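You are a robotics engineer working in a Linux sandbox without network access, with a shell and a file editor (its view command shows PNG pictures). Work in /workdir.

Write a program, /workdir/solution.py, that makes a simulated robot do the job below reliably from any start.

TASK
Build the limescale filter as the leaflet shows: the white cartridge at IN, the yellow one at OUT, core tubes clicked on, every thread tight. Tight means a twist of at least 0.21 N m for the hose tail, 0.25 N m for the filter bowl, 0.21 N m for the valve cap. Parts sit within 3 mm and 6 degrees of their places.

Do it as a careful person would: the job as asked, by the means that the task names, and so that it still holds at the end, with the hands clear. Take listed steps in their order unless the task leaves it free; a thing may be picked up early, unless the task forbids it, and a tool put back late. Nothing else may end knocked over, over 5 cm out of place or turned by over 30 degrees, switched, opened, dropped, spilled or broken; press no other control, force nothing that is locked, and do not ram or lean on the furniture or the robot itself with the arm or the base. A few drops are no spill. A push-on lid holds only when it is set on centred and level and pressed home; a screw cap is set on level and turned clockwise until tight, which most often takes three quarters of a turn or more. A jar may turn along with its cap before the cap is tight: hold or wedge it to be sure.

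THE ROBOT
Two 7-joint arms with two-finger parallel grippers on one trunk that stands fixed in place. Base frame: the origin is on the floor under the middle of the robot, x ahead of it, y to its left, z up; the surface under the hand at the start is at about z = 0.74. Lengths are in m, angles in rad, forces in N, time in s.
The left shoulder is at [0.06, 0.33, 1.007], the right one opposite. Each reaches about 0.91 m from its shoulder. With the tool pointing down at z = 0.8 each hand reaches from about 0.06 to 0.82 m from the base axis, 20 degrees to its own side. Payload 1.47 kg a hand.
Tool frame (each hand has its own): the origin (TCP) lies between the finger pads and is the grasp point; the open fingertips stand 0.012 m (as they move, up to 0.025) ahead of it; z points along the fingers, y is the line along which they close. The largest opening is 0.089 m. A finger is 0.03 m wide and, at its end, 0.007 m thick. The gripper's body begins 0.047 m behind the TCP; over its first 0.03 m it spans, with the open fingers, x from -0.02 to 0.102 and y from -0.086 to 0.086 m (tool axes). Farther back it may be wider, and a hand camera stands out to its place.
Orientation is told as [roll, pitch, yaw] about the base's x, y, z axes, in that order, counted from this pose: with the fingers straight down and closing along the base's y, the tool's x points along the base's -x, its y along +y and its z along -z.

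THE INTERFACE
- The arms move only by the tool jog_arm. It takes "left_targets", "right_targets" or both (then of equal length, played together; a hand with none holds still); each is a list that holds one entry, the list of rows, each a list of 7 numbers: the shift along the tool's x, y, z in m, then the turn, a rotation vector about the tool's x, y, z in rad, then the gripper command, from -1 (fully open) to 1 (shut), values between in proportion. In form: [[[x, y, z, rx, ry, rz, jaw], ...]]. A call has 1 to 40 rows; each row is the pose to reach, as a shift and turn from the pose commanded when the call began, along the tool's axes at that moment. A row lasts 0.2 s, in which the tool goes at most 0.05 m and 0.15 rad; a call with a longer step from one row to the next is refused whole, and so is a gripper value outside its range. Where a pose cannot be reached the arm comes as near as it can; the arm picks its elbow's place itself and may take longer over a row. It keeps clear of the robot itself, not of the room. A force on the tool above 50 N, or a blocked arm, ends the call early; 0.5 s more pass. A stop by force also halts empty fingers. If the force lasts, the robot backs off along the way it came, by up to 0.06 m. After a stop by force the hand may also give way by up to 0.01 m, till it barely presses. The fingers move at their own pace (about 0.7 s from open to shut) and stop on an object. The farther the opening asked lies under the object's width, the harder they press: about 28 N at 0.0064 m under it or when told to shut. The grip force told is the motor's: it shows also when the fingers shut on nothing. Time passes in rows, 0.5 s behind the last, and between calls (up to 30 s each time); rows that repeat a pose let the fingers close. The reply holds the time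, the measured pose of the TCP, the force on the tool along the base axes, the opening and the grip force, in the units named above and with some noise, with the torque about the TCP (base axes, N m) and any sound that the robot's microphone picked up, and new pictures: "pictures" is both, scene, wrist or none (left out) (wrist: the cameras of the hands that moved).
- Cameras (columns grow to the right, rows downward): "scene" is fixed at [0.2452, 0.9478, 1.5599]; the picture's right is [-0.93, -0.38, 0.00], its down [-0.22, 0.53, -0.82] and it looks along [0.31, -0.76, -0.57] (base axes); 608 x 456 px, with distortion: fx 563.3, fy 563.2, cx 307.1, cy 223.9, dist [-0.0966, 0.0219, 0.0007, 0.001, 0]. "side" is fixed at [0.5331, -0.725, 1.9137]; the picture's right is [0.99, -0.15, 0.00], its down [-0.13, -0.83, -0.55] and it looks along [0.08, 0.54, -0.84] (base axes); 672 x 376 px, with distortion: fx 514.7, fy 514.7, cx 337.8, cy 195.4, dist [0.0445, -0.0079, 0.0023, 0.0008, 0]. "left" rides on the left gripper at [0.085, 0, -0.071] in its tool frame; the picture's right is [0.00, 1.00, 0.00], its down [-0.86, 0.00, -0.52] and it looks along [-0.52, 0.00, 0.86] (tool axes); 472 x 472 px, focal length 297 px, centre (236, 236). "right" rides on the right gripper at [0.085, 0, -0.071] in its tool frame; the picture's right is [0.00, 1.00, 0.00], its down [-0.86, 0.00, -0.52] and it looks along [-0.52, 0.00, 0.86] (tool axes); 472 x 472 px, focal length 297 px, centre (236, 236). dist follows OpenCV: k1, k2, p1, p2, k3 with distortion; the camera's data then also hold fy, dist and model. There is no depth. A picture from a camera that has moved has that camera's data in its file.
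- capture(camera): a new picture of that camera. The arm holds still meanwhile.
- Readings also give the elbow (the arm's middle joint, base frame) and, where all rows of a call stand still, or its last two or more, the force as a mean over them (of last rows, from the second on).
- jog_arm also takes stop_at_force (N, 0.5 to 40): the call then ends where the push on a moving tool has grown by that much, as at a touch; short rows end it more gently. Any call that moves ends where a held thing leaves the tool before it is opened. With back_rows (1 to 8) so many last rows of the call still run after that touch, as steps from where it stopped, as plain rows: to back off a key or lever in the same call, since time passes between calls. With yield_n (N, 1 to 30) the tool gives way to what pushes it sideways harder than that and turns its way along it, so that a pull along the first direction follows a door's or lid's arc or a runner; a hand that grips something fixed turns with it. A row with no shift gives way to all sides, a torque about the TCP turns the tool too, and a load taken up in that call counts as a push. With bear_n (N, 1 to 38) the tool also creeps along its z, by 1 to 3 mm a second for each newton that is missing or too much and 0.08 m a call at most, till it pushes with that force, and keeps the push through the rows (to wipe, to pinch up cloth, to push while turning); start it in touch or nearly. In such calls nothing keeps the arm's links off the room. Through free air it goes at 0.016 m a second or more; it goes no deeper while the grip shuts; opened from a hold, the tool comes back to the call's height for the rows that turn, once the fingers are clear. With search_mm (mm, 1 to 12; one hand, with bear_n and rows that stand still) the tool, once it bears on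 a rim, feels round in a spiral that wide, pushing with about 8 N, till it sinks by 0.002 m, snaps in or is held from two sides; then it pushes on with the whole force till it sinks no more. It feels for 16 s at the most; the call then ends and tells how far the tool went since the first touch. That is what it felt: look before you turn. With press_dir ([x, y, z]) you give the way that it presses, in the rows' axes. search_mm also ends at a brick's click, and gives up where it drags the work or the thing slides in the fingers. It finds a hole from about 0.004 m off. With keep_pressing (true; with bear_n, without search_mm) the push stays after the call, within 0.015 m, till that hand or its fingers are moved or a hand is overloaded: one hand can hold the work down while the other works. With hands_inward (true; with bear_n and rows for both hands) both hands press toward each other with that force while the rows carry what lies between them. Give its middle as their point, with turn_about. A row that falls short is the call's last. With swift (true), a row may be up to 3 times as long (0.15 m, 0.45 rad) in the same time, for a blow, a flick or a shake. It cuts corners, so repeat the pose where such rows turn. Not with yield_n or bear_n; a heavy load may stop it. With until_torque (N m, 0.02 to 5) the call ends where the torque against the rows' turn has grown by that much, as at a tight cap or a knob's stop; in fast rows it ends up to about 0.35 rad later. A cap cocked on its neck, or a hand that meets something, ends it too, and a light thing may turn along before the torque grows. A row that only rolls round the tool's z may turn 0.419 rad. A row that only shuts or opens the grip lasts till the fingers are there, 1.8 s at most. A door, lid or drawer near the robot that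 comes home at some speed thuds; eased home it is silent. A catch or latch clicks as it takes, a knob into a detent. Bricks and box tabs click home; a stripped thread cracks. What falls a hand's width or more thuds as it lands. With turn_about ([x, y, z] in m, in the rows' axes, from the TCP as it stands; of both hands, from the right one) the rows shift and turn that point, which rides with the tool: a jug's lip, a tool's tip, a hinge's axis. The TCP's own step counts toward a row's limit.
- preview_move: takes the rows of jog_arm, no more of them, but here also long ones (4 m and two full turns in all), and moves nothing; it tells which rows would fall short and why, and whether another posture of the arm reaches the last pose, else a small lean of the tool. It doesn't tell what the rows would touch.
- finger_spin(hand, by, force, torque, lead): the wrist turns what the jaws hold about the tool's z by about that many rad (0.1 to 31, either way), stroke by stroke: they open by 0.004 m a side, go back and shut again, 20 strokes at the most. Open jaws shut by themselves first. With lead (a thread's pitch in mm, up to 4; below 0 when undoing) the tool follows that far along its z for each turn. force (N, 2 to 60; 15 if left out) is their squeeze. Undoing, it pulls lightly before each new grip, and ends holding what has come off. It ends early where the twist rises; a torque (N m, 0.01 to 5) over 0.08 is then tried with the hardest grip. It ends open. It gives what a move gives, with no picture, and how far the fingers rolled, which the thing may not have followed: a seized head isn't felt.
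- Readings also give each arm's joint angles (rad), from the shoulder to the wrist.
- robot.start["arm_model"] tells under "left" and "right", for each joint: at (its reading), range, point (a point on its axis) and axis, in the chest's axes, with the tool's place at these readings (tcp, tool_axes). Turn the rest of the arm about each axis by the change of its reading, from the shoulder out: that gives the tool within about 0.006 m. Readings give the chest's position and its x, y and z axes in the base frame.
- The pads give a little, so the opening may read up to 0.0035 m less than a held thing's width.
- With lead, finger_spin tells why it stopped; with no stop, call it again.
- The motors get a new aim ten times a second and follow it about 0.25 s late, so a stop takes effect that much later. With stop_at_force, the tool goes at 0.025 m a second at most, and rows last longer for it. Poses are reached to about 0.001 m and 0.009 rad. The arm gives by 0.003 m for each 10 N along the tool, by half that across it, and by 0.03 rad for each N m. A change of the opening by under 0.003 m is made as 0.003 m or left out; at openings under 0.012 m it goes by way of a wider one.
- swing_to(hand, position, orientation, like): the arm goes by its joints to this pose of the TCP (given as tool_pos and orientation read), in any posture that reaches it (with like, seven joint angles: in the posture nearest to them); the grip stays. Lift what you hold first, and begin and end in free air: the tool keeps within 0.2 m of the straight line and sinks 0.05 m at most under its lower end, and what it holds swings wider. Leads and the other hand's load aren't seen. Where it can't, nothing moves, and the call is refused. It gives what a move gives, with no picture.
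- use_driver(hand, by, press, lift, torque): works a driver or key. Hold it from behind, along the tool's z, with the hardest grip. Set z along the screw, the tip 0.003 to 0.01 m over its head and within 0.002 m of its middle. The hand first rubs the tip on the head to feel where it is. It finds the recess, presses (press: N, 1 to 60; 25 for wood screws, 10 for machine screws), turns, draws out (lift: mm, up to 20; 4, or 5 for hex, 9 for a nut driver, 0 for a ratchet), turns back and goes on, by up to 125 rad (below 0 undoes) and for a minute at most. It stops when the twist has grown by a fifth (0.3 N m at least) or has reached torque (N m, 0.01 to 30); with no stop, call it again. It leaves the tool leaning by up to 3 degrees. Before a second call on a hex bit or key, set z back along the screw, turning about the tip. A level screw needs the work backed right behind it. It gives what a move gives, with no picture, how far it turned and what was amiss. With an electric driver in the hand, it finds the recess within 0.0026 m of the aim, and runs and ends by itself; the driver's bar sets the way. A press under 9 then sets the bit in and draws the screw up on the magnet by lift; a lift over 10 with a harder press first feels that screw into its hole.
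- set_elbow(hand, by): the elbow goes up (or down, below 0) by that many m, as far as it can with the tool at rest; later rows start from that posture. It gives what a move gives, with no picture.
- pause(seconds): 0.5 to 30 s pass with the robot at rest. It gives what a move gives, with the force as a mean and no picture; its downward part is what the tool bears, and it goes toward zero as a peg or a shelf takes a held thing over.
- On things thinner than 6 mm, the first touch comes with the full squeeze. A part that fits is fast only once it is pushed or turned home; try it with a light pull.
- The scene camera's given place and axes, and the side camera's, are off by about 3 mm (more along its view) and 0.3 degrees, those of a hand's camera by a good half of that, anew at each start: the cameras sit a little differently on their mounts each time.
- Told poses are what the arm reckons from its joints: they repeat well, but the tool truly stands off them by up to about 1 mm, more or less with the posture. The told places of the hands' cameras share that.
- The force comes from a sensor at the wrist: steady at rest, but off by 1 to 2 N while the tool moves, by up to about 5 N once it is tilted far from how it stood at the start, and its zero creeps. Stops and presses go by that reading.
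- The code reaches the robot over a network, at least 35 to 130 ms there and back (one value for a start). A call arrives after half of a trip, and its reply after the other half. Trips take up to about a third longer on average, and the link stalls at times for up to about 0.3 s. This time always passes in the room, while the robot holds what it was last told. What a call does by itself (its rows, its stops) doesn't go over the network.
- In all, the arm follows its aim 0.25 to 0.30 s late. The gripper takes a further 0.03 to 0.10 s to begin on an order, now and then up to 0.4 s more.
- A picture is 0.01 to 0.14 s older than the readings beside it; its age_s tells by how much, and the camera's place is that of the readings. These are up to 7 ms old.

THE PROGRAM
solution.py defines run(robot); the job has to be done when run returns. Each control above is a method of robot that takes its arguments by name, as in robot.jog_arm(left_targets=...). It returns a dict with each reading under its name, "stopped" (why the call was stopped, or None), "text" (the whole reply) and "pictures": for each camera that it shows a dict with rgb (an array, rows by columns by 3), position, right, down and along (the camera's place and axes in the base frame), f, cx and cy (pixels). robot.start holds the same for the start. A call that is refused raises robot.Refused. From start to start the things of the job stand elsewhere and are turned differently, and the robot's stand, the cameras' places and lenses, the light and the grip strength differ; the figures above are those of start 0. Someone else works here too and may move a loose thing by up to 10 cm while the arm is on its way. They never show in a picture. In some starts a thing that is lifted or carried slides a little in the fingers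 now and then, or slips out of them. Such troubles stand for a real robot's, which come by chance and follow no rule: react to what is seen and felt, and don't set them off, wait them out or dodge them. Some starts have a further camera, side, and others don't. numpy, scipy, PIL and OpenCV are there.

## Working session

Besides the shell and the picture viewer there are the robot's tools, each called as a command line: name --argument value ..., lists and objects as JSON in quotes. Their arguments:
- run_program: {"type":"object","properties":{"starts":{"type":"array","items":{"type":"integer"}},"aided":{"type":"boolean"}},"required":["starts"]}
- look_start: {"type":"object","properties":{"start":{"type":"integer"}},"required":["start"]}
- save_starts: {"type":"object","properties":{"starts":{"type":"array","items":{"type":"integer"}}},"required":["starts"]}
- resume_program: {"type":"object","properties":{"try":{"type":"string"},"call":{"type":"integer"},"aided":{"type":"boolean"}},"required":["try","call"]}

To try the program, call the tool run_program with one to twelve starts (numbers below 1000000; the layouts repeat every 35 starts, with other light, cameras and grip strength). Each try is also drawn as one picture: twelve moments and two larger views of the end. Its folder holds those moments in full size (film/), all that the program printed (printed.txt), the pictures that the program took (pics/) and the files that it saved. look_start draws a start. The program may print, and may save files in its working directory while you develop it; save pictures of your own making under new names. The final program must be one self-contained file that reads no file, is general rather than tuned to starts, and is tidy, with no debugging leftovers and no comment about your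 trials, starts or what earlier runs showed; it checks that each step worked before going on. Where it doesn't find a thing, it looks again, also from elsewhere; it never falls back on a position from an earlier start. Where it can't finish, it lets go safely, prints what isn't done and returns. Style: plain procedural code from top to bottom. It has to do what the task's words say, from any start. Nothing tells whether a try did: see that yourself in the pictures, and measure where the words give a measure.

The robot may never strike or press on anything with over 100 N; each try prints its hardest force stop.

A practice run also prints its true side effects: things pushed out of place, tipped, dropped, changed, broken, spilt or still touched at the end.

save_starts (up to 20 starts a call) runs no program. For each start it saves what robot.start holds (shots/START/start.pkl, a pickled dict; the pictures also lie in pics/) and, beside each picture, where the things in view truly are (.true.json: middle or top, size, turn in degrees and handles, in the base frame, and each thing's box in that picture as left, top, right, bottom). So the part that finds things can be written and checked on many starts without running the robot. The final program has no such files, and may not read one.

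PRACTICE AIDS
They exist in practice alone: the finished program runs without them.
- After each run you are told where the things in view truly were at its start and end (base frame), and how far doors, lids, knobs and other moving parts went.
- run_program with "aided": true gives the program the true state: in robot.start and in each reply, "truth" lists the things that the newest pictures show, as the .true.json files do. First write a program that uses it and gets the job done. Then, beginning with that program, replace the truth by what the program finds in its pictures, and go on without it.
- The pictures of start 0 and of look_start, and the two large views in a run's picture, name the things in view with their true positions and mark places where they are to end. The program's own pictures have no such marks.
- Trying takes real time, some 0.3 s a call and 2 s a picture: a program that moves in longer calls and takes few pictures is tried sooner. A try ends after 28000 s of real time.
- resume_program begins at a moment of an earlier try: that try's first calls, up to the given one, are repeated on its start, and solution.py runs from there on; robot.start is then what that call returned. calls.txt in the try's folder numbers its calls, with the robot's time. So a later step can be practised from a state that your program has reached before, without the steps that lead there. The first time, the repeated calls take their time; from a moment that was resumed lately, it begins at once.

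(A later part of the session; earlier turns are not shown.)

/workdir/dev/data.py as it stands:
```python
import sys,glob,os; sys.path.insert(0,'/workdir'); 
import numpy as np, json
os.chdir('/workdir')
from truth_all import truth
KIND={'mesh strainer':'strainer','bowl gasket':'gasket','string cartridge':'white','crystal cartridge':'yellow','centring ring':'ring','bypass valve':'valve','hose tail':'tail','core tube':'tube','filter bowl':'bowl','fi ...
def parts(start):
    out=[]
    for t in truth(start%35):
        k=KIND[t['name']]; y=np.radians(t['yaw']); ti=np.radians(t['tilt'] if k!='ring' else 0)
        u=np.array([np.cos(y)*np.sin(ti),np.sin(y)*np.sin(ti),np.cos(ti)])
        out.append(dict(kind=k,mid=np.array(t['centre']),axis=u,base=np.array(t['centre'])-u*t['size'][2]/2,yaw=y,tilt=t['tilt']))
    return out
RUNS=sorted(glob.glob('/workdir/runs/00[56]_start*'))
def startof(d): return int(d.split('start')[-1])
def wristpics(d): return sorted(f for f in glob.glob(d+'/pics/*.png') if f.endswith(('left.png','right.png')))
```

```bash
cd /workdir && cat dev/lg.sh; grep -n "===== fit gasket OUT" runs/029_start222/log.txt; awk '/===== fit gasket OUT/{f=1} /===== fit tube IN/{f=0} f' runs/029_start222/log.txt | cut -c1-220 | head -90; ls runs/029_start222/ov | sed -n 1,200p | tr '\n' ' '
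```

```text
# dev/lg.sh NNN pattern [width]
for d in /workdir/runs/$1_*; do echo "#### $d"; grep -E "$2" $d/log.txt | cut -c1-${3:-200}; done
139:[345 728s r1963] ===== fit gasket OUT neck
167:[388 823s r2286] ===== fit gasket OUT neck
191:[419 903s r2577] ===== fit gasket OUT neck
203:[435 939s r2690] ===== fit gasket OUT neck
[345 728s r1963] ===== fit gasket OUT neck
[345 728s r1963]    reach 4.7 [-21.2  -9.9   0. ]
[347 733s r1974] grip gas(690.5,-266.3,756.9 m0.96) right merit 2.99 [ 692.3 -288.8  781. ] [-3.06  0.   -0.  ] [  0.  -22.6  24.1] [-0. -0. -1.]
[349 738s r1982]    again gas(690.5,-266.3,756.9 m0.96) -> gas(690.0,-266.1,756.8) 1.21
[352 742s r1993]    floor [-0.2  0.1  0. ] 0.7 [-0.3  0.3  0.4]
[353 744s r1998]    closed 0.0109 [-0.2  0.1  0.3]
[354 744s r2000]    held [ -0.3 -23.7  23.1] [-0.4 -1.1  0. ] [ 0.002  0.    -1.   ] 0.19
[358 748s r2012]    slide [-0.  -0.3  0.7] [-0.038  0.    -0.999] [0.93 0.62 0.34 0.02 0.06]
[358 748s r2012]    head 0.66 [0.9 2.8 0. ] [0.  0.2 0. ] yaw 4.7101
[361 753s r2028]    hooked [-0.1  0.   0.9] [ 0.5  0.5 -1. ]
[365 756s r2040]    head 0.6 [ 0.4 -0.4  0. ] [-0.1 -0.1  0. ] yaw 4.7124
[365 756s r2041]    seated gasket [-0.2 -0.   1. ] 0.32 [0.34 0.27]
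[367 759s r2048]    gasket tips 798.2 0.0463 True
[368 777s r2134]    rubbed [  0.9  -3.1 785.7] [0.5 2.1 2.9] the right tool went since the first touch: [0.0005, -0.0031, -0.0029]
[371 780s r2142]    head 0.56 [ 0.3 -0.1  0. ] [-0.2 -0.2  0. ] yaw 4.7136
[371 780s r2142]    seated gasket [ 1.  -0.3  0.6] 0.15 [0.29 0.3 ]
[372 784s r2150]    gasket tips 787.4 0.0468 True
[375 789s r2161]    head 0.65 [-0.2  0.9  0. ] [-0.  -0.1  0. ] yaw 4.7111
[375 789s r2161]    seated gasket [ 0.4 -0.  -1.4] 0.33 [0.53 0.34]
[378 793s r2169]    gasket tips 802.3 0.0468 True
[379 810s r2256]    rubbed [-1.000e-01  1.300e+00  7.966e+02] [-0.6  2.3  4.2] the right tool went since the first touch: [-0.0003, 0.0005, -0.0052]
[382 814s r2262]    head 0.62 [-0.4 -0.6  0. ] [-0.  -0.2  0. ] yaw 4.7103
[382 814s r2262]    seated gasket [-0.1  0.   1.5] 0.39 [0.28 0.26]
[385 817s r2267]    nudge [-1.4 -1.1 -1.1] [ 0.4 -0.3  2.6] [0.7 0.4 0.3] [ 0.3 -0.4  0.4]
[386 819s r2273]    gasket tips 796.1 0.0468 True
[387 819s r2284]    NOTE the right tool went since the first touch: [-0.0002, 0.0, -0.0072] | stopped in row 2 (right hand): it sank and bears again, or is held from two sides; the commanded pose is now the measured one
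[387 822s r2284]    rubbed [3.000e-01 2.000e-01 7.883e+02] [0.  0.1 1. ] the right tool went since the first touch: [-0.0002, 0.0, -0.0072] | stopped in row 2 (right hand): it sank and bears again, or is held from two si
[387 822s r2284] TROUBLE the gasket does not go down the OUT neck
[388 823s r2286] ===== fit gasket OUT neck
[388 823s r2286]    reach 3.2 [-21.2  -9.9   0. ]
[391 826s r2293]    head 0.66 [0.6 1.1 0. ] [-0.  -0.1  0. ] yaw 4.7121
[394 828s r2297]    head 0.68 [-0.1 -0.5  0. ] [-0.  0.  0.] yaw 4.7107
[394 828s r2297]    seated gasket [-0.2 -0.4  1.7] 0.54 [0.51 0.26]
[396 831s r2304]    gasket tips 800.0 0.0473 True
[397 848s r2389]    rubbed [-4.000e-01  2.100e+00  7.968e+02] [ 0.7 -1.5  3.6] the right tool went since the first touch: [-0.0007, 0.0015, -0.0031]
[400 850s r2395]    head 0.64 [-0.2  0.3  0. ] [ 0. -0.  0.] yaw 4.7101
[400 850s r2395]    seated gasket [-0.4 -0.2  2.3] 0.44 [0.52 0.24]
[403 855s r2404]    gasket tips 799.1 0.0468 True
[404 855s r2439]    NOTE the right tool went since the first touch: [0.0003, 0.0009, -0.0015] | stopped in row 2 (right hand): it sank and bears again, or is held from two sides; the commanded pose is now the measured on
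[404 862s r2439]    rubbed [  1.3   1.8 796.8] [0.6 1.9 0.9] the right tool went since the first touch: [0.0003, 0.0009, -0.0015] | stopped in row 2 (right hand): it sank and bears again, or is held from two sides; the c
[407 867s r2452]    head 0.53 [-0.4 -0.6  0. ] [ 0.  -0.4  0. ] yaw 4.7091
[407 867s r2452]    seated gasket [-0.1 -0.1  0.8] 0.32 [0.23 0.27]
[408 870s r2459]    gasket tips 797.6 0.0468 True
[409 881s r2506]    rubbed [ -3.9   7.8 797.6] [-3.6 -4.2  5.3] the right tool went since the first touch: [-0.0038, 0.0062, 0.0003]
[412 883s r2512]    head 0.64 [0.  0.5 0. ] [-0.  -0.1  0. ] yaw 4.7095
[412 883s r2512]    seated gasket [-0.3  0.   2.8] 0.43 [0.42 0.23]
[414 887s r2520]    gasket tips 801.1 0.0468 True
[415 887s r2564]    NOTE the right tool went since the first touch: [-0.0029, 0.0007, -0.004] | stopped in row 2 (right hand): it sank and bears again, or is held from two sides; the commanded pose is now the measured on
[415 896s r2564]    rubbed [ -3.1   1.6 797.2] [0.4 1.4 1.4] the right tool went since the first touch: [-0.0029, 0.0007, -0.004] | stopped in row 2 (right hand): it sank and bears again, or is held from two sides; the c
[415 896s r2564] TROUBLE the gasket does not go down the OUT neck
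[417 898s r2569]    swing left [-0.32  0.24 -0.03  1.62  0.01  1.27 -2.14] [-0.32  0.25 -0.03  1.62  0.01  1.27 -2.14] 
[419 903s r2577]    swing right [ 0.46  1.09 -0.02  0.36  0.    1.69  0.37] [ 0.38  0.25  0.08  1.62 -0.02  1.27 -2.13] 
[419 903s r2577] ===== fit gasket OUT neck
[419 903s r2577]    reach 3.2 [-21.2  -9.9   0. ]
[423 910s r2591]    head 0.63 [0.5 0.6 0. ] [ 0.  -0.1  0. ] yaw 4.7109
[426 912s r2596]    head 0.64 [-0.1 -0.4  0. ] [0. 0. 0.] yaw 4.7107
[426 912s r2596]    seated gasket [-0.3 -0.2  1.7] 0.51 [0.43 0.26]
[427 915s r2602]    gasket tips 797.2 0.0468 True
[428 915s r2672]    NOTE the right tool went since the first touch: [-0.0007, 0.001, -0.0087] | stopped in row 2 (right hand): it sank and bears again, or is held from two sides; the commanded pose is now the measured on
[428 929s r2672]    rubbed [1.000e-01 2.500e+00 7.882e+02] [0.8 0.  0.9] the right tool went since the first touch: [-0.0007, 0.001, -0.0087] | stopped in row 2 (right hand): it sank and bears again, or is held from two 
[429 929s r2676]    NOTE stopped in row 1 (right hand): the held thing left the tool; the commanded pose is now the measured one
[429 930s r2676] TROUBLE the part slipped out of the fingers
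[431 932s r2679]    swing left [-0.32  0.25 -0.03  1.62  0.01  1.27 -2.14] [-0.32  0.25 -0.03  1.62  0.01  1.27 -2.15] 
[435 939s r2690]    swing right [ 0.5   1.11 -0.24  0.38  0.2   1.68  1.03] [ 0.38  0.25  0.08  1.61 -0.02  1.28 -2.13] 
[435 939s r2690] ===== fit gasket OUT neck
[435 939s r2690]    reach 2.8 [-21.2  -9.9   0. ]
[439 946s r2702]    head 0.66 [-2.  0.  0.] [ 0.1 -0.1  0. ] yaw 4.7029
[442 948s r2706]    head 0.69 [ 0.  -0.1  0. ] [0. 0. 0.] yaw 4.7019
[442 948s r2706]    seated gasket [-0.2  0.1  0.2] 0.8 [0.68 0.29]
0052_1.jpg 0062_2.jpg 0066_3.jpg 0073_4.jpg 0076_5.jpg 0084_6.jpg 0092_7.jpg 0092_8.jpg 0095_9.jpg 0109_0.jpg 0112_1.jpg 0122_2.jpg 0126_3.jpg 0135_4.jpg 0141_5.jpg 0141_6.jpg 0146_7.jpg 0153_8.jpg 0164_0.jpg 0164_9.jpg 0169_1.jpg 0176_2.jpg 0202_3.jpg 0206_4.jpg 0216_5.jpg 0220_6.jpg 0227_7.jpg 0263_8.jpg 0266_9.jpg 0278_0.jpg 0283_1.jpg 0290_2.jpg 0324_3.jpg 0329_4.jpg 0335_5.jpg 0339_6.jpg 0345_7.jpg 0345_8.jpg 0349_9.jpg 0354_0.jpg 0358_1.jpg 0365_2.jpg 0365_3.jpg 0371_4.jpg 0371_5.jpg 0375_6.jpg 0375_7.jpg 0382_8.jpg 0382_9.jpg 0391_0.jpg 0394_1.jpg 0394_2.jpg 0400_3.jpg 0400_4.jpg 0407_5.jpg 0407_6.jpg 0412_7.jpg 0412_8.jpg 0423_9.jpg 0426_0.jpg 0426_1.jpg 0439_2.jpg 0442_3.jpg 0442_4.jpg 0446_5.jpg 0453_6.jpg 0466_7.jpg 0466_8.jpg 0470_9.jpg 0478_0.jpg 0491_1.jpg 0491_2.jpg 0494_3.jpg 0505_4.jpg 0510_5.jpg 0519_6.jpg 0527_7.jpg 0527_8.jpg 0530_9.jpg 0541_0.jpg 0545_1.jpg 0555_2.jpg 0563_3.jpg 0563_4.jpg 0567_5.jpg 0574_6.jpg 0585_7.jpg 0585_8.jpg 0589_9.jpg 0592_0.jpg 0602_1.jpg 0605_2.jpg 0612_3.jpg 0620_4.jpg 0620_5.jpg 0624_6.jpg 0634_7.jpg 0638_8.jpg 0645_9.jpg 0651_0.jpg 0677_1.jpg 0681_2.jpg 0688_3.jpg 0697_4.jpg 
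```

```bash
cd /workdir && cat dev/off.py | head -80; cat dev/devtools.py
```

```text
import sys,time; sys.path.insert(0,'/workdir/dev')
from data import *; from vis0 import load; from PIL import Image
import glob as _g
SRC=''.join(l if not l.rstrip().endswith('#D') or 'now.candidates' in l or 'part.merit =' in l or 'now.ends' in l else '\n' for f in sorted(_g.glob('/workdir/src/*.py')) for l in open(f))
exec(compile(SRC,'sol','exec'))
CT=np.array([0.085,0,-0.071]); CA=np.array([[0,1,0],[-0.857,0,-0.515],[-0.515,0,0.857]]).T
def reset():
    now.mount_error={h:np.zeros(6) for h in SIDE}; now.balance={h:np.ones(3,np.float32) for h in SIDE}
def oview(f,gap=0.089):
    c=load(f); A=np.column_stack([c['right'],c['down'],c['along']]); R=A@CA.T
    v=make_view('left' if 'left' in f else 'right',c,c['position']-R@CT,R,gap); v.name=f; v.rgb=c['rgb']; return v
COL=dict(table=(0,70,0),mat=(50,50,50),grey=(130,130,130),white=(255,255,255),glass=(0,200,220),red=(255,0,0),warm=(255,170,0),green=(0,255,0),blue=(0,0,255))
def paint(v):
    o=np.zeros((472,472,3),np.float32)
    for k,c in COL.items(): o=o*(1-v.tint[k][...,None])+v.tint[k][...,None]*np.array(c)
    o[v.free==0]=o[v.free==0]*0.5+np.array([100,0,100])
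    return np.clip(o,0,255).astype(np.uint8)
def sheet(ims,cols,scale=1,out='/workdir/pics/m.png'):
    ims=list(ims)
    while len(ims)%cols: ims.append(ims[0]*0)
    M=np.vstack([np.hstack(ims[i:i+cols]) for i in range(0,len(ims),cols)]); Image.fromarray(M).resize((int(M.shape[1]*scale),int(M.shape[0]*scale)),Image.LANCZOS).save(out)
NM={'white':'white cartridge','yellow':'yellow cartridge'}
def crop(v,parts,size=150,tint=False,pad=1.5):
    p=parts[0]; uv=project(v,rims(p)).reshape(-1,2); m=(uv.min(0)+uv.max(0))/2; h=(uv.max(0)-uv.min(0)).max()/2*pad+4; z=size/2/h
    M=np.array([[-z,0,size/2+z*m[0]],[0,-z,size/2+z*m[1]]])
    im=cv2.warpAffine(paint(v) if tint else (255*(v.rgb/255.)**0.75).astype(np.uint8),M,(size,size),flags=cv2.INTER_CUBIC)
    for p,col in zip(parts,[(255,0,255),(0,255,255),(255,255,0)]):
        q,_,w=part_outline(p,v)
        for a in q[w>0]@M[:,:2].T+M[:,2]: cv2.circle(im,tuple((a*16).round().astype(int)),9,col,-1,cv2.LINE_AA,4)
    return im
def best_views(p,V,n):
    W=[v for v in V if likeness(p,[v])[1]>0.5]; W.sort(key=lambda v:np.linalg.norm(v.eye-p.middle)); return (W+V)[:n]
def setup(s):
    d=[d for d in RUNS if startof(d)==s][0]; reset(); V=[oview(f) for f in wristpics(d)]; S=V[:10]
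    head=search_head(S)
    for h in SIDE: now.head,_=fit_mount(head,[v for v in V if v.hand==h])
    now.candidates=[]; map_ground(S,[]); hide(V,head_solids(now.head))
    return V,S,[new_part(NM.get(t['kind'],t['kind']),t['mid'],t['axis']) for t in parts(s) if t['kind']!='head']
import pickle,gzip
def at(run,n):
    """state and view at capture n of a run"""
    d=_g.glob(f'/workdir/runs/{run}')[0]; st=sorted(f for f in _g.glob(d+'/st/*.pkl') if int(f[-8:-4])<n)
    if st: vars(now).update(pickle.load(gzip.open(st[-1])))
    vars(now).update(pickle.load(open(f'{d}/lk/{n:04d}.pkl','rb')))
    f=sorted((f for f in _g.glob(f'{d}/pics/*.png') if '/000_' not in f),key=lambda f:int(f.split('/')[-1].split('_')[0]))[caps(run).index(n)]; hand='left' if 'left' in f else 'right'; c=load(f)
    v=make_view(hand,c,*pose(hand),float(reading(hand,'finger_gap'))); v.rgb=c['rgb']; v.name=f; v.pose=pose(hand); return v
def mm(v): return np.round(np.asarray(v,float)*1000,1)
def caps(run): return sorted(int(f[-8:-4]) for f in _g.glob(f'/workdir/runs/{run}/lk/*.pkl'))

# ================================================================ dev only
import os, pickle, json, time, traceback
from PIL import Image
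DEV = SimpleNamespace(calls=0, troubles=0, n=0, truth=[], t0=time.time())
def mm(v): return np.round(np.asarray(v, float) * 1000, 1)
def log(*a):
    with open('log.txt', 'a') as f: print(f'[{DEV.calls} {now.reply["clock"]:.0f}s r{time.time() - DEV.t0:.0f}]', *a, file=f)
def extra(r):
    return ' | '.join(l for l in r['text'].split('\n') if not l.startswith(('clock', 'left_', 'right_', 'chest', 'truth', 'left joints allow', 'right joints allow')))[:260]
def describe(p):
    t = np.degrees(tilt_of(p.axis))
    return f"{p.kind[:3]}({p.middle[0]*1000:.1f},{p.middle[1]*1000:.1f},{p.middle[2]*1000:.1f}" + (f" t{t:.0f} y{np.degrees(np.arctan2(p.axis[1], p.axis[0])):.0f}" if t > 2 else '') + (f" m{p.merit:.2f}" if hasattr(p, 'merit') else '') + ')'
def overlay(view, parts, head=None):
    os.makedirs('ov', exist_ok=True); z = 2
    im = cv2.resize((255 * (np.clip(view.image, 0, 255) / 255) ** 0.8).astype(np.uint8), None, fx=z, fy=z, interpolation=cv2.INTER_CUBIC)
    sets = [part_outline(p, view) for p in parts] + ([head_outline(head, view)] if head is not None else [])
    for (q, _, w), col in zip(sets[::-1], [(255, 0, 255), (0, 255, 255), (255, 255, 0)]):
        for a in q[(w > 0) & is_free(view, q)]: cv2.circle(im, tuple(((a + 0.25) * z * 16).round().astype(int)), 14, col, -1, cv2.LINE_AA, 4)
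    DEV.n += 1; Image.fromarray(im[::-1, ::-1]).save(f'ov/{DEV.calls:04d}_{DEV.n % 10}.jpg', quality=88)
def state():
    s = {k: v for k, v in vars(now).items() if k not in ('robot', 'candidates', 'ends', 'first_views')}
    s['reply'] = {k: v for k, v in now.reply.items() if k != 'pictures'}
    return s
def dump():
    os.makedirs('st', exist_ok=True); import gzip
    pickle.dump(state(), gzip.open(f'st/{DEV.calls:04d}.pkl', 'wb', 1))
class Stop(BaseException): pass
def count_trouble():
    DEV.troubles += 1
    if DEV.troubles >= OPT.get('troubles', 99): raise Stop()
class Counted:
    def __init__(s, robot): s.r = robot; s.Refused = robot.Refused; s.start = robot.start
    def __getattr__(s, name):
        def call(**kw):
            if name == 'capture':
                os.makedirs('lk', exist_ok=True)
                pickle.dump({k: v for k, v in state().items() if k not in ('floor', 'clutter', 'bare', 'area', 'inland')}, open(f'lk/{DEV.calls + 1:04d}.pkl', 'wb'))
            DEV.calls += 1
            try: r = getattr(s.r, name)(**kw)
            except s.Refused as e:
                DEV.calls -= 1; log('REFUSED', name, e); raise
            tr = r.get('truth') or []
            DEV.truth += [t for t in (tr.get('things', []) if isinstance(tr, dict) else tr) if isinstance(t, dict)]
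            if name == 'preview_move':
                if 'fall short' in r['text']: log('   preview', r['text'][:200])
            elif 'heard' in r.get('text', '') or (r.get('stopped') and 'as much as was asked' not in r['stopped'] and name == 'jog_arm'): log('   NOTE', extra(r))
            if r.get('clock', 0) > OPT.get('until', 1e9) or time.time() - DEV.t0 > OPT.get('real', 1e9): raise Stop()
            return r
        return call
OPT = json.load(open('/workdir/dev/options.json'))
def opt(name, default=None):
    return OPT.get('by', {}).get(os.getcwd().split('start')[-1], {}).get(name, OPT.get(name, default))
def begin_dev():
    now.robot = Counted(now.robot); start = os.getcwd().split('start')[-1]
    if now.reply['clock'] > 0:
        import gzip
        s = pickle.load(gzip.open(opt('state'))); DEV.calls = int(opt('state').split('/')[-1][:4]); s.pop('reply'); vars(now).update(s)
    if 'steps' in OPT: DEV.last = OPT['steps']
_run, _fit, _screw = run, fit, screw_on
def screw_on(hand, kind, socket):
    if kind not in opt('nothreads', []): _screw(hand, kind, socket)
def fit(kind, socket):
    if len(now.done) >= opt('steps', 99): raise Stop()
    if kind not in opt('only', [kind]): return
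    return _fit(kind, socket)
_stand, _set_on = stand_bowls_up, set_on
NAMES = {'strainer': 'mesh strainer', 'gasket': 'bowl gasket', 'white cartridge': 'string cartridge', 'yellow cartridge': 'crystal cartridge', 'ring': 'centring ring', 'valve': 'bypass valve', 'tail': 'hose tail', 'tube': 'core tube', 'bowl': 'filter bowl', 'cap': 'valve cap'}
def drop_test():
    start = int(os.getcwd().split('start')[-1]); rng = np.random.default_rng(start); kinds = list(SHAPE); done = 0
    for i in range(10):
        if done >= opt('drops'): break
        kind = opt('kinds', kinds)[(start * 3 + i) % len(opt('kinds', kinds))]
        parts = [p for p in now.loose if p.kind == kind and not hasattr(p, 'skip') and (upright(p) or kind in ('tail', 'cap'))]
        if not parts: continue
        part = parts[rng.integers(len(parts))]; sockets = [s for k, s in STEPS if k == kind]; socket = sockets[rng.integers(len(sockets))]
        users = hands_for(kind, socket, now.head) or [nearest_hand(spot_of(socket, now.head))]
        try:
            hand = upright(part) and take(part, users, True) or take(part, users, False)
            if not hand: continue
            held = now.held[hand]; spot = spot_of(socket, now.head); axes = pose(hand)[1]
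            axes = wound(hand, spot, winding(hand, pose(hand)[0], yaw_and_lean(axes)[0]))[1]
            goal = descent(straight_hold(kind), socket, axes)[0]; path = way(hand, pose(hand), goal)
            far = np.array([np.linalg.norm((p - goal[0])[:2]) for p, _ in path]); limit = rng.uniform(0.005, 0.10) if rng.random() < opt('near', 0.7) else rng.uniform(0.05, far[0])
            cut = int(np.argmax(far < limit)); path = path[:min(cut + 2, len(path))]
            if len(path) > 22: follow({hand: path[:-10]}); path = path[-10:]
            rows = rows_for(hand, path)
            rows.append(list(rows[-1]))
            for row in rows[-1 - int(rng.random() < 0.3):]: row[6] = max(-1.0, 1 - 2 * (grip_width(kind) + 0.012) / WIDEST)
            now.held[hand] = None; now.opening[hand] = grip_width(kind) + 0.012; jog({hand: rows}); stay(hand, 3); done += 1
            now.lost_at = pose(hand)[0]; log('DROP', kind, 'from', mm(pose(hand)[0]), 'socket', socket, 'off', round(limit * 1000)); clear_hands(False); DEV.truth = []; dump()
            others = [p for p in now.loose]; find_missing()
            seen = [t for t in DEV.truth if t['name'] == NAMES[kind]]
            seen = [t for t in seen if not any(np.linalg.norm(np.array(t['centre']) - p.middle) < 0.012 for p in others if p.kind == kind)]
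            got = [p for p in now.loose if p.kind == kind and not any(p is q for q in others)]
            t = seen[-1] if seen else None
            if t: c = np.array(t['centre']); local = (c - [*now.head[:2], 0]) @ turn(now.head[2] * UP)
            log('RESULT', kind, 'true', (mm(c), 'on head', mm(local), {k: v for k, v in t.items() if 'tilt' in k or 'turn' in k or 'yaw' in k or 'lean' in k}) if t else None, 'got', [describe(p) for p in got], 'err', mm(np.linalg.norm(got[0].middle - c)) if got and t else None)
            if not got:
                p = new_part(kind, c if t else [0.21, 0, 0.75]); p.skip = True; now.loose.append(p)
            elif opt('regrip') and np.abs(((got[0].middle - [*now.head[:2], 0]) @ turn(now.head[2] * UP))[:2] / [0.17, 0.085]).max() < 1:
                move_to_table(got[0], list(SIDE)); log('REGRIPPED', kind)
        except Trouble as trouble:
            log('TROUBLE', trouble)
            try: clear_hands(False); find_missing()
            except Trouble as trouble: log('TROUBLE', trouble)
    raise Stop()
def stand_bowls_up():
    if 'bowl' in opt('only', ['bowl']): _stand()
    if opt('drops'): drop_test()
def set_on(hand, kind, socket):
    if kind == 'gasket' and opt('miss'):
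        a = np.random.uniform(0, 6.3); d = opt('miss') * np.array([np.cos(a), np.sin(a), 0]); log('MISS', mm(d)); now.held[hand].middle += d
    _set_on(hand, kind, socket)
def run(robot):
    try: _run(robot)
    except Stop: log('STOPPED by dev limit')
    except Exception: log(traceback.format_exc()); raise
    log('END real %.0f' % (time.time() - DEV.t0))
```

```bash
cd /workdir && python3 -c "
from PIL import Image
import numpy as np
fs=['0349_9','0354_0','0358_1','0365_3','0371_5','0375_7']
ims=[np.array(Image.open(f'runs/029_start222/ov/{f}.jpg').resize((620,620))) for f in fs]
Image.fromarray(np.vstack([np.hstack(ims[:3]),np.hstack(ims[3:])])).save('pics/m.png')
"; for d in runs/02[0-9]_*; do grep -HE "held \[|hooked|seated gasket|gasket tips" $d/log.txt | cut -c6-150; done | tail -120
```

```text
022_start56/log.txt:[86 116s r331]    seated gasket [-0.2 -0.1 -0.8] 0.95 [0.71 0.3 ]
022_start59/log.txt:[56 93s r211]    held [ -0.2 -23.   22.7] [-0.  -0.4  0. ] [-0. -0. -1.] 0.39
022_start81/log.txt:[44 70s r142]    held [-1.2 22.3 23. ] [-0.7 -0.3  0. ] [-0.    -0.001 -1.   ] 0.27
022_start81/log.txt:[50 77s r168]    hooked [-0.3 -2.8 -0.1] [-2.66995708  3.35480928 -0.77883493]
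022_start81/log.txt:[51 78s r173]    hooked [-0.2 -1.  -0.9] [-0.00359991  0.02157979  0.29920119]
022_start81/log.txt:[56 83s r185]    seated gasket [0.5 0.5 1.9] 0.44 [0.32 0.27]
022_start81/log.txt:[59 88s r196]    gasket tips 790.8 0.0464 True
022_start81/log.txt:[62 92s r205]    seated gasket [0.1 0.1 1.2] 0.46 [0.56 0.28]
022_start81/log.txt:[67 98s r217]    gasket tips 802.0 0.0464 True
022_start81/log.txt:[69 107s r261]    gasket tips 785.2 0.0464 True
022_start81/log.txt:[71 108s r266]    seated gasket [-0.5 -0.7 -0.2] 0.8 [0.72 0.26]
022_start81/log.txt:[80 124s r303]    held [  1.8 -22.6  23.2] [1.8 0.  0. ] [-0.002 -0.    -1.   ] 0.48
022_start81/log.txt:[86 132s r332]    hooked [-1.1  1.3  0.7] [-1.06208199 -3.50595508 -1.54927751]
022_start81/log.txt:[87 133s r338]    hooked [-1.1  1.1  0.6] [ 0.07771309 -2.46097935 -0.27846241]
022_start81/log.txt:[92 138s r359]    seated gasket [-0.2  0.3 -2. ] 0.78 [0.75 0.34]
022_start81/log.txt:[95 144s r372]    gasket tips 785.2 0.0472 True
022_start81/log.txt:[97 145s r378]    seated gasket [-0.2  0.3 -1.7] 0.85 [0.74 0.34]
022_start93/log.txt:[56 92s r201]    held [ 0.3 21.2 23. ] [ 0.5 -1.4  0. ] [-0.006 -0.004 -1.   ] 0.35
022_start93/log.txt:[63 101s r231]    hooked [-2.1 -1.8  1.7] [ 2.6032104   2.9896991  -2.38012497]
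022_start93/log.txt:[64 102s r236]    hooked [-1.8 -1.4  1.3] [ 3.18460629  2.31876368 -0.22719537]
022_start93/log.txt:[69 107s r254]    seated gasket [ 0.2  0.1 -1.4] 0.98 [0.73 0.33]
022_start93/log.txt:[70 111s r263]    gasket tips 785.5 0.0468 True
022_start93/log.txt:[72 112s r268]    seated gasket [ 0.1  0.3 -1.4] 1.0 [0.71 0.33]
022_start93/log.txt:[82 126s r310]    held [ -0.4 -23.8  23. ] [ 0.4 -1.2 -0. ] [ 0.003  0.    -1.   ] 0.23
023_start59/log.txt:[236 552s r1424]    held [ 1.1 20.7 23. ] [ 1.1 -1.9  0. ] [-0.     0.002 -1.   ] 0.68
023_start59/log.txt:[262 597s r1510]    held [-1.8 22.9 23. ] [-2.1  0.3 -0. ] [ 0.001  0.    -1.   ] 0.59
023_start59/log.txt:[268 607s r1540]    hooked [ 2.  -2.1 -0. ] [-2.8  4.7 -3.3]
023_start59/log.txt:[272 611s r1550]    seated gasket [ 0.1  0.5 -0.4] 0.76 [0.67 0.28]
023_start59/log.txt:[280 622s r1579]    held [ -0.7 -21.7  23.1] [-0.5  0.9  0. ] [-0.001 -0.    -1.   ] 0.58
023_start59/log.txt:[286 630s r1604]    hooked [-0.3  2.5  0.8] [-0.  -3.6 -1.3]
023_start59/log.txt:[290 634s r1617]    seated gasket [ 0.  -0.2 -0.3] 0.9 [0.7  0.31]
023_start73/log.txt:[57 95s r201]    held [  1.  -21.9  22.8] [0.8 0.7 0. ] [ 0.001  0.002 -1.   ] 0.64
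023_start73/log.txt:[80 121s r244]    held [-0.1 23.3 23.3] [ 0.6  0.7 -0. ] [ 0. -0. -1.] 0.53
023_start73/log.txt:[86 130s r260]    hooked [-0.1 -2.9  0.7] [-5.3  4.2 -2.6]
023_start73/log.txt:[90 134s r271]    seated gasket [-0.6 -0.1 -0.1] 1.0 [0.68 0.28]
023_start73/log.txt:[100 149s r296]    held [  0.2 -22.   22.1] [0.2 0.6 0. ] [-0.001 -0.002 -1.   ] 0.63
023_start73/log.txt:[107 158s r317]    hooked [-0.5  1.6  0.4] [-0.6 -2.8 -1.1]
023_start73/log.txt:[111 161s r326]    seated gasket [-0.5 -0.5  0.1] 0.6 [0.66 0.25]
023_start73/log.txt:[116 168s r336]    gasket tips 783.7 0.0468 True
023_start73/log.txt:[119 171s r341]    seated gasket [-0.5 -0.5  0.1] 0.71 [0.66 0.25]
023_start93/log.txt:[108 184s r332]    held [-0.8 21.7 23. ] [-0.9 -0.9  0. ] [ 0.001 -0.002 -1.   ] 0.67
023_start93/log.txt:[114 193s r353]    hooked [-0.4 -1.1  1.4] [ 0.6  1.5 -2.6]
023_start93/log.txt:[118 197s r361]    seated gasket [0.2 0.3 0. ] 1.0 [0.73 0.3 ]
023_start93/log.txt:[128 212s r390]    held [  0.8 -23.   23.2] [ 1.3 -0.4  0. ] [ 0.005 -0.003 -1.   ] 0.26
023_start93/log.txt:[147 242s r446]    held [-1.2 21.9 22.9] [-0.7 -0.7  0. ] [ 0.004 -0.004 -1.   ] 0.66
023_start93/log.txt:[153 251s r469]    hooked [-0.  -2.   1.8] [ 1.1  2.4 -2.6]
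023_start93/log.txt:[157 254s r478]    seated gasket [ 0.3  0.4 -0.7] 0.87 [0.78 0.34]
024_start91/log.txt:[262 628s r1579]    held [  0.2 -22.1  23.2] [0.8 0.5 0. ] [ 0.005 -0.002 -1.   ] 0.19
024_start91/log.txt:[268 637s r1604]    hooked [-0.8  5.4  0.7] [-2.5 -6.1 -1.8]
024_start91/log.txt:[272 641s r1615]    seated gasket [-0.4 -0.2 -0.4] 0.73 [0.69 0.28]
024_start91/log.txt:[281 656s r1644]    held [-0.3 20.2 23.1] [ 0.2 -2.4  0. ] [-0.002  0.002 -1.   ] 0.56
024_start91/log.txt:[287 665s r1667]    hooked [-0.7 -2.5  0.7] [ 0.   4.7 -2.8]
024_start91/log.txt:[291 668s r1679]    seated gasket [ 0.1  0.6 -1.2] 0.97 [0.68 0.29]
024_start94/log.txt:[87 162s r307]    held [ -0.9 -21.5  23.1] [-0.5  1.1  0. ] [-0.003  0.    -1.   ] 0.52
024_start94/log.txt:[365 811s r1773]    held [ -0.3 -24.4  22.9] [ 1.1 -1.8  0. ] [-0.     0.002 -1.   ] 0.66
024_start94/log.txt:[384 839s r1822]    held [ -0.9 -21.6  22.9] [-1.1  1.   0. ] [ 0.006 -0.002 -1.   ] 0.61
024_start94/log.txt:[390 849s r1845]    hooked [-0.5  0.4  0.4] [-0.8 -4.9 -3. ]
024_start94/log.txt:[394 854s r1858]    seated gasket [ 0.4 -0.3 -0.4] 0.72 [0.67 0.3 ]
024_start94/log.txt:[402 863s r1874]    held [ -1.3 -21.7  22.9] [-1.3  0.9  0. ] [-0.004  0.005 -1.   ] 0.56
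024_start94/log.txt:[408 871s r1893]    hooked [0.4 2.1 0.6] [ 1.2 -3.7  1.2]
024_start94/log.txt:[412 874s r1903]    seated gasket [ 0.   0.2 -1.2] 0.76 [0.7  0.32]
024_start98/log.txt:[354 778s r1746]    held [ 0.  21.9 23.1] [ 0.  -0.7  0. ] [-0.002  0.002 -1.   ] 0.22
024_start98/log.txt:[360 787s r1767]    hooked [-0.1 -2.5  1. ] [ 0.2  3.  -1.7]
024_start98/log.txt:[364 790s r1777]    seated gasket [-0.4  0.3 -1. ] 0.86 [0.66 0.3 ]
024_start98/log.txt:[373 804s r1805]    held [  0.4 -22.4  23.1] [ 0.7  0.2 -0. ] [ 0.006 -0.002 -1.   ] 0.48
024_start98/log.txt:[379 812s r1829]    hooked [-0.4  3.1  2.2] [-0.9 -3.5 -3.7]
024_start98/log.txt:[383 816s r1841]    seated gasket [ 0.4  0.2 -0.7] 0.72 [0.78 0.35]
025_start207/log.txt:[152 244s r384]    held [-0.3 23.1 22.8] [-0.4  0.5 -0. ] [ 0.002 -0.007 -1.   ] 0.37
026_start177/log.txt:[109 176s r378]    held [ 0.  22.4 23.2] [-0.3 -0.2  0. ] [-0.     0.003 -1.   ] 0.72
026_start178/log.txt:[53 92s r199]    held [  0.6 -23.3  23. ] [-0.1 -0.7  0. ] [ 0.003  0.002 -1.   ] 0.23
026_start181/log.txt:[64 110s r240]    held [  0.8 -21.6  23.1] [0.9 1.  0. ] [-0.    -0.002 -1.   ] 0.57
026_start184/log.txt:[96 166s r324]    held [ 0.3 24.3 23.1] [ 0.3  1.7 -0. ] [ 0.009 -0.002 -1.   ] 0.54
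027_start187/log.txt:[153 224s r545]    held [ -0.8 -22.9  23.5] [-0.8 -0.3 -0. ] [ 0.    -0.005 -1.   ] 0.41
027_start187/log.txt:[176 256s r623]    held [  1.3 -23.7  22.9] [ 1.7 -1.1  0. ] [-0.002  0.002 -1.   ] 0.69
027_start190/log.txt:[255 437s r1009]    held [-0.8 21.3 23.3] [-0.2 -1.3  0. ] [ 0.004  0.003 -1.   ] 0.69
027_start191/log.txt:[112 187s r445]    held [ 1.1 21.2 23.3] [ 1.7 -1.4  0. ] [-0.002  0.007 -1.   ] 0.6
029_start217/log.txt:[269 604s r1654]    held [ -0.3 -23.7  23. ] [-0.7 -1.1 -0. ] [-0.002  0.    -1.   ] 0.33
029_start217/log.txt:[275 613s r1679]    hooked [-0.5  2.2  1. ] [-2.1 -6.7 -3.2]
029_start217/log.txt:[279 617s r1699]    seated gasket [-0.   0.2 -0.7] 0.72 [0.72 0.31]
029_start217/log.txt:[288 633s r1733]    held [ -1.1 -21.6  22.8] [-0.6  1.  -0. ] [-0.003  0.    -1.   ] 0.53
029_start217/log.txt:[294 641s r1763]    hooked [0.4 2.8 1.2] [-3.3 -5.6 -3.3]
029_start217/log.txt:[298 645s r1777]    seated gasket [ 0.3  0.1 -0.7] 0.8 [0.76 0.33]
029_start220/log.txt:[329 737s r2002]    held [-0.6 22.3 23.3] [-1.1 -0.3  0. ] [-0.01  0.   -1.  ] 0.64
029_start220/log.txt:[335 746s r2032]    hooked [-0.  -1.1  0.6] [-2.1  2.6 -0.9]
029_start220/log.txt:[339 750s r2046]    seated gasket [-0.2  0.  -0.8] 0.98 [0.73 0.31]
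029_start220/log.txt:[348 764s r2080]    held [ 0.9 22.  23.3] [ 1.2 -0.6 -0. ] [ 0.001  0.002 -1.   ] 0.68
029_start220/log.txt:[355 774s r2109]    hooked [-1.1 -1.2  0.9] [0.6 3.1 0.2]
029_start220/log.txt:[359 778s r2120]    seated gasket [-0.3  0.3  2.4] 0.44 [0.46 0.23]
029_start220/log.txt:[364 785s r2135]    gasket tips 785.4 0.0468 True
029_start220/log.txt:[367 789s r2143]    seated gasket [ 0.5 -0.3 -0.6] 0.98 [0.77 0.35]
029_start222/log.txt:[335 717s r1926]    held [ -0.8 -21.7  22.9] [-0.1  0.9 -0. ] [-0.003  0.    -1.   ] 0.64
029_start222/log.txt:[341 725s r1952]    hooked [0.2 1.3 0.8] [ 0.1 -2.2 -1.5]
029_start222/log.txt:[345 728s r1963]    seated gasket [-0.  -0.1 -0.7] 0.86 [0.74 0.31]
029_start222/log.txt:[354 744s r2000]    held [ -0.3 -23.7  23.1] [-0.4 -1.1  0. ] [ 0.002  0.    -1.   ] 0.19
029_start222/log.txt:[361 753s r2028]    hooked [-0.1  0.   0.9] [ 0.5  0.5 -1. ]
029_start222/log.txt:[365 756s r2041]    seated gasket [-0.2 -0.   1. ] 0.32 [0.34 0.27]
029_start222/log.txt:[367 759s r2048]    gasket tips 798.2 0.0463 True
029_start222/log.txt:[371 780s r2142]    seated gasket [ 1.  -0.3  0.6] 0.15 [0.29 0.3 ]
029_start222/log.txt:[372 784s r2150]    gasket tips 787.4 0.0468 True
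029_start222/log.txt:[375 789s r2161]    seated gasket [ 0.4 -0.  -1.4] 0.33 [0.53 0.34]
029_start222/log.txt:[378 793s r2169]    gasket tips 802.3 0.0468 True
029_start222/log.txt:[382 814s r2262]    seated gasket [-0.1  0.   1.5] 0.39 [0.28 0.26]
029_start222/log.txt:[386 819s r2273]    gasket tips 796.1 0.0468 True
029_start222/log.txt:[394 828s r2297]    seated gasket [-0.2 -0.4  1.7] 0.54 [0.51 0.26]
029_start222/log.txt:[396 831s r2304]    gasket tips 800.0 0.0473 True
029_start222/log.txt:[400 850s r2395]    seated gasket [-0.4 -0.2  2.3] 0.44 [0.52 0.24]
029_start222/log.txt:[403 855s r2404]    gasket tips 799.1 0.0468 True
029_start222/log.txt:[407 867s r2452]    seated gasket [-0.1 -0.1  0.8] 0.32 [0.23 0.27]
029_start222/log.txt:[408 870s r2459]    gasket tips 797.6 0.0468 True
029_start222/log.txt:[412 883s r2512]    seated gasket [-0.3  0.   2.8] 0.43 [0.42 0.23]
029_start222/log.txt:[414 887s r2520]    gasket tips 801.1 0.0468 True
029_start222/log.txt:[426 912s r2596]    seated gasket [-0.3 -0.2  1.7] 0.51 [0.43 0.26]
029_start222/log.txt:[427 915s r2602]    gasket tips 797.2 0.0468 True
029_start222/log.txt:[442 948s r2706]    seated gasket [-0.2  0.1  0.2] 0.8 [0.68 0.29]
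029_start227/log.txt:[350 709s r1879]    held [ -1.3 -21.6  22.9] [-1.  1. -0.] [ 0.     0.003 -1.   ] 0.52
029_start227/log.txt:[356 718s r1909]    hooked [-0.3  2.2  1.9] [-3.4 -5.  -4.4]
029_start227/log.txt:[360 722s r1925]    seated gasket [ 0.1  0.2 -0.3] 0.82 [0.78 0.31]
029_start227/log.txt:[370 738s r1963]    held [-2.3 23.7 22.9] [-1.6  1.1 -0. ] [ 0.003  0.002 -1.   ] 0.15
029_start227/log.txt:[377 747s r1993]    hooked [ 0.9 -2.3  1. ] [-3.2  5.9 -4.2]
029_start227/log.txt:[381 750s r2006]    seated gasket [ 0.7 -0.4 -0.5] 0.98 [0.78 0.36]grep: runs/028_start192/log.txt: No such file or directory
```

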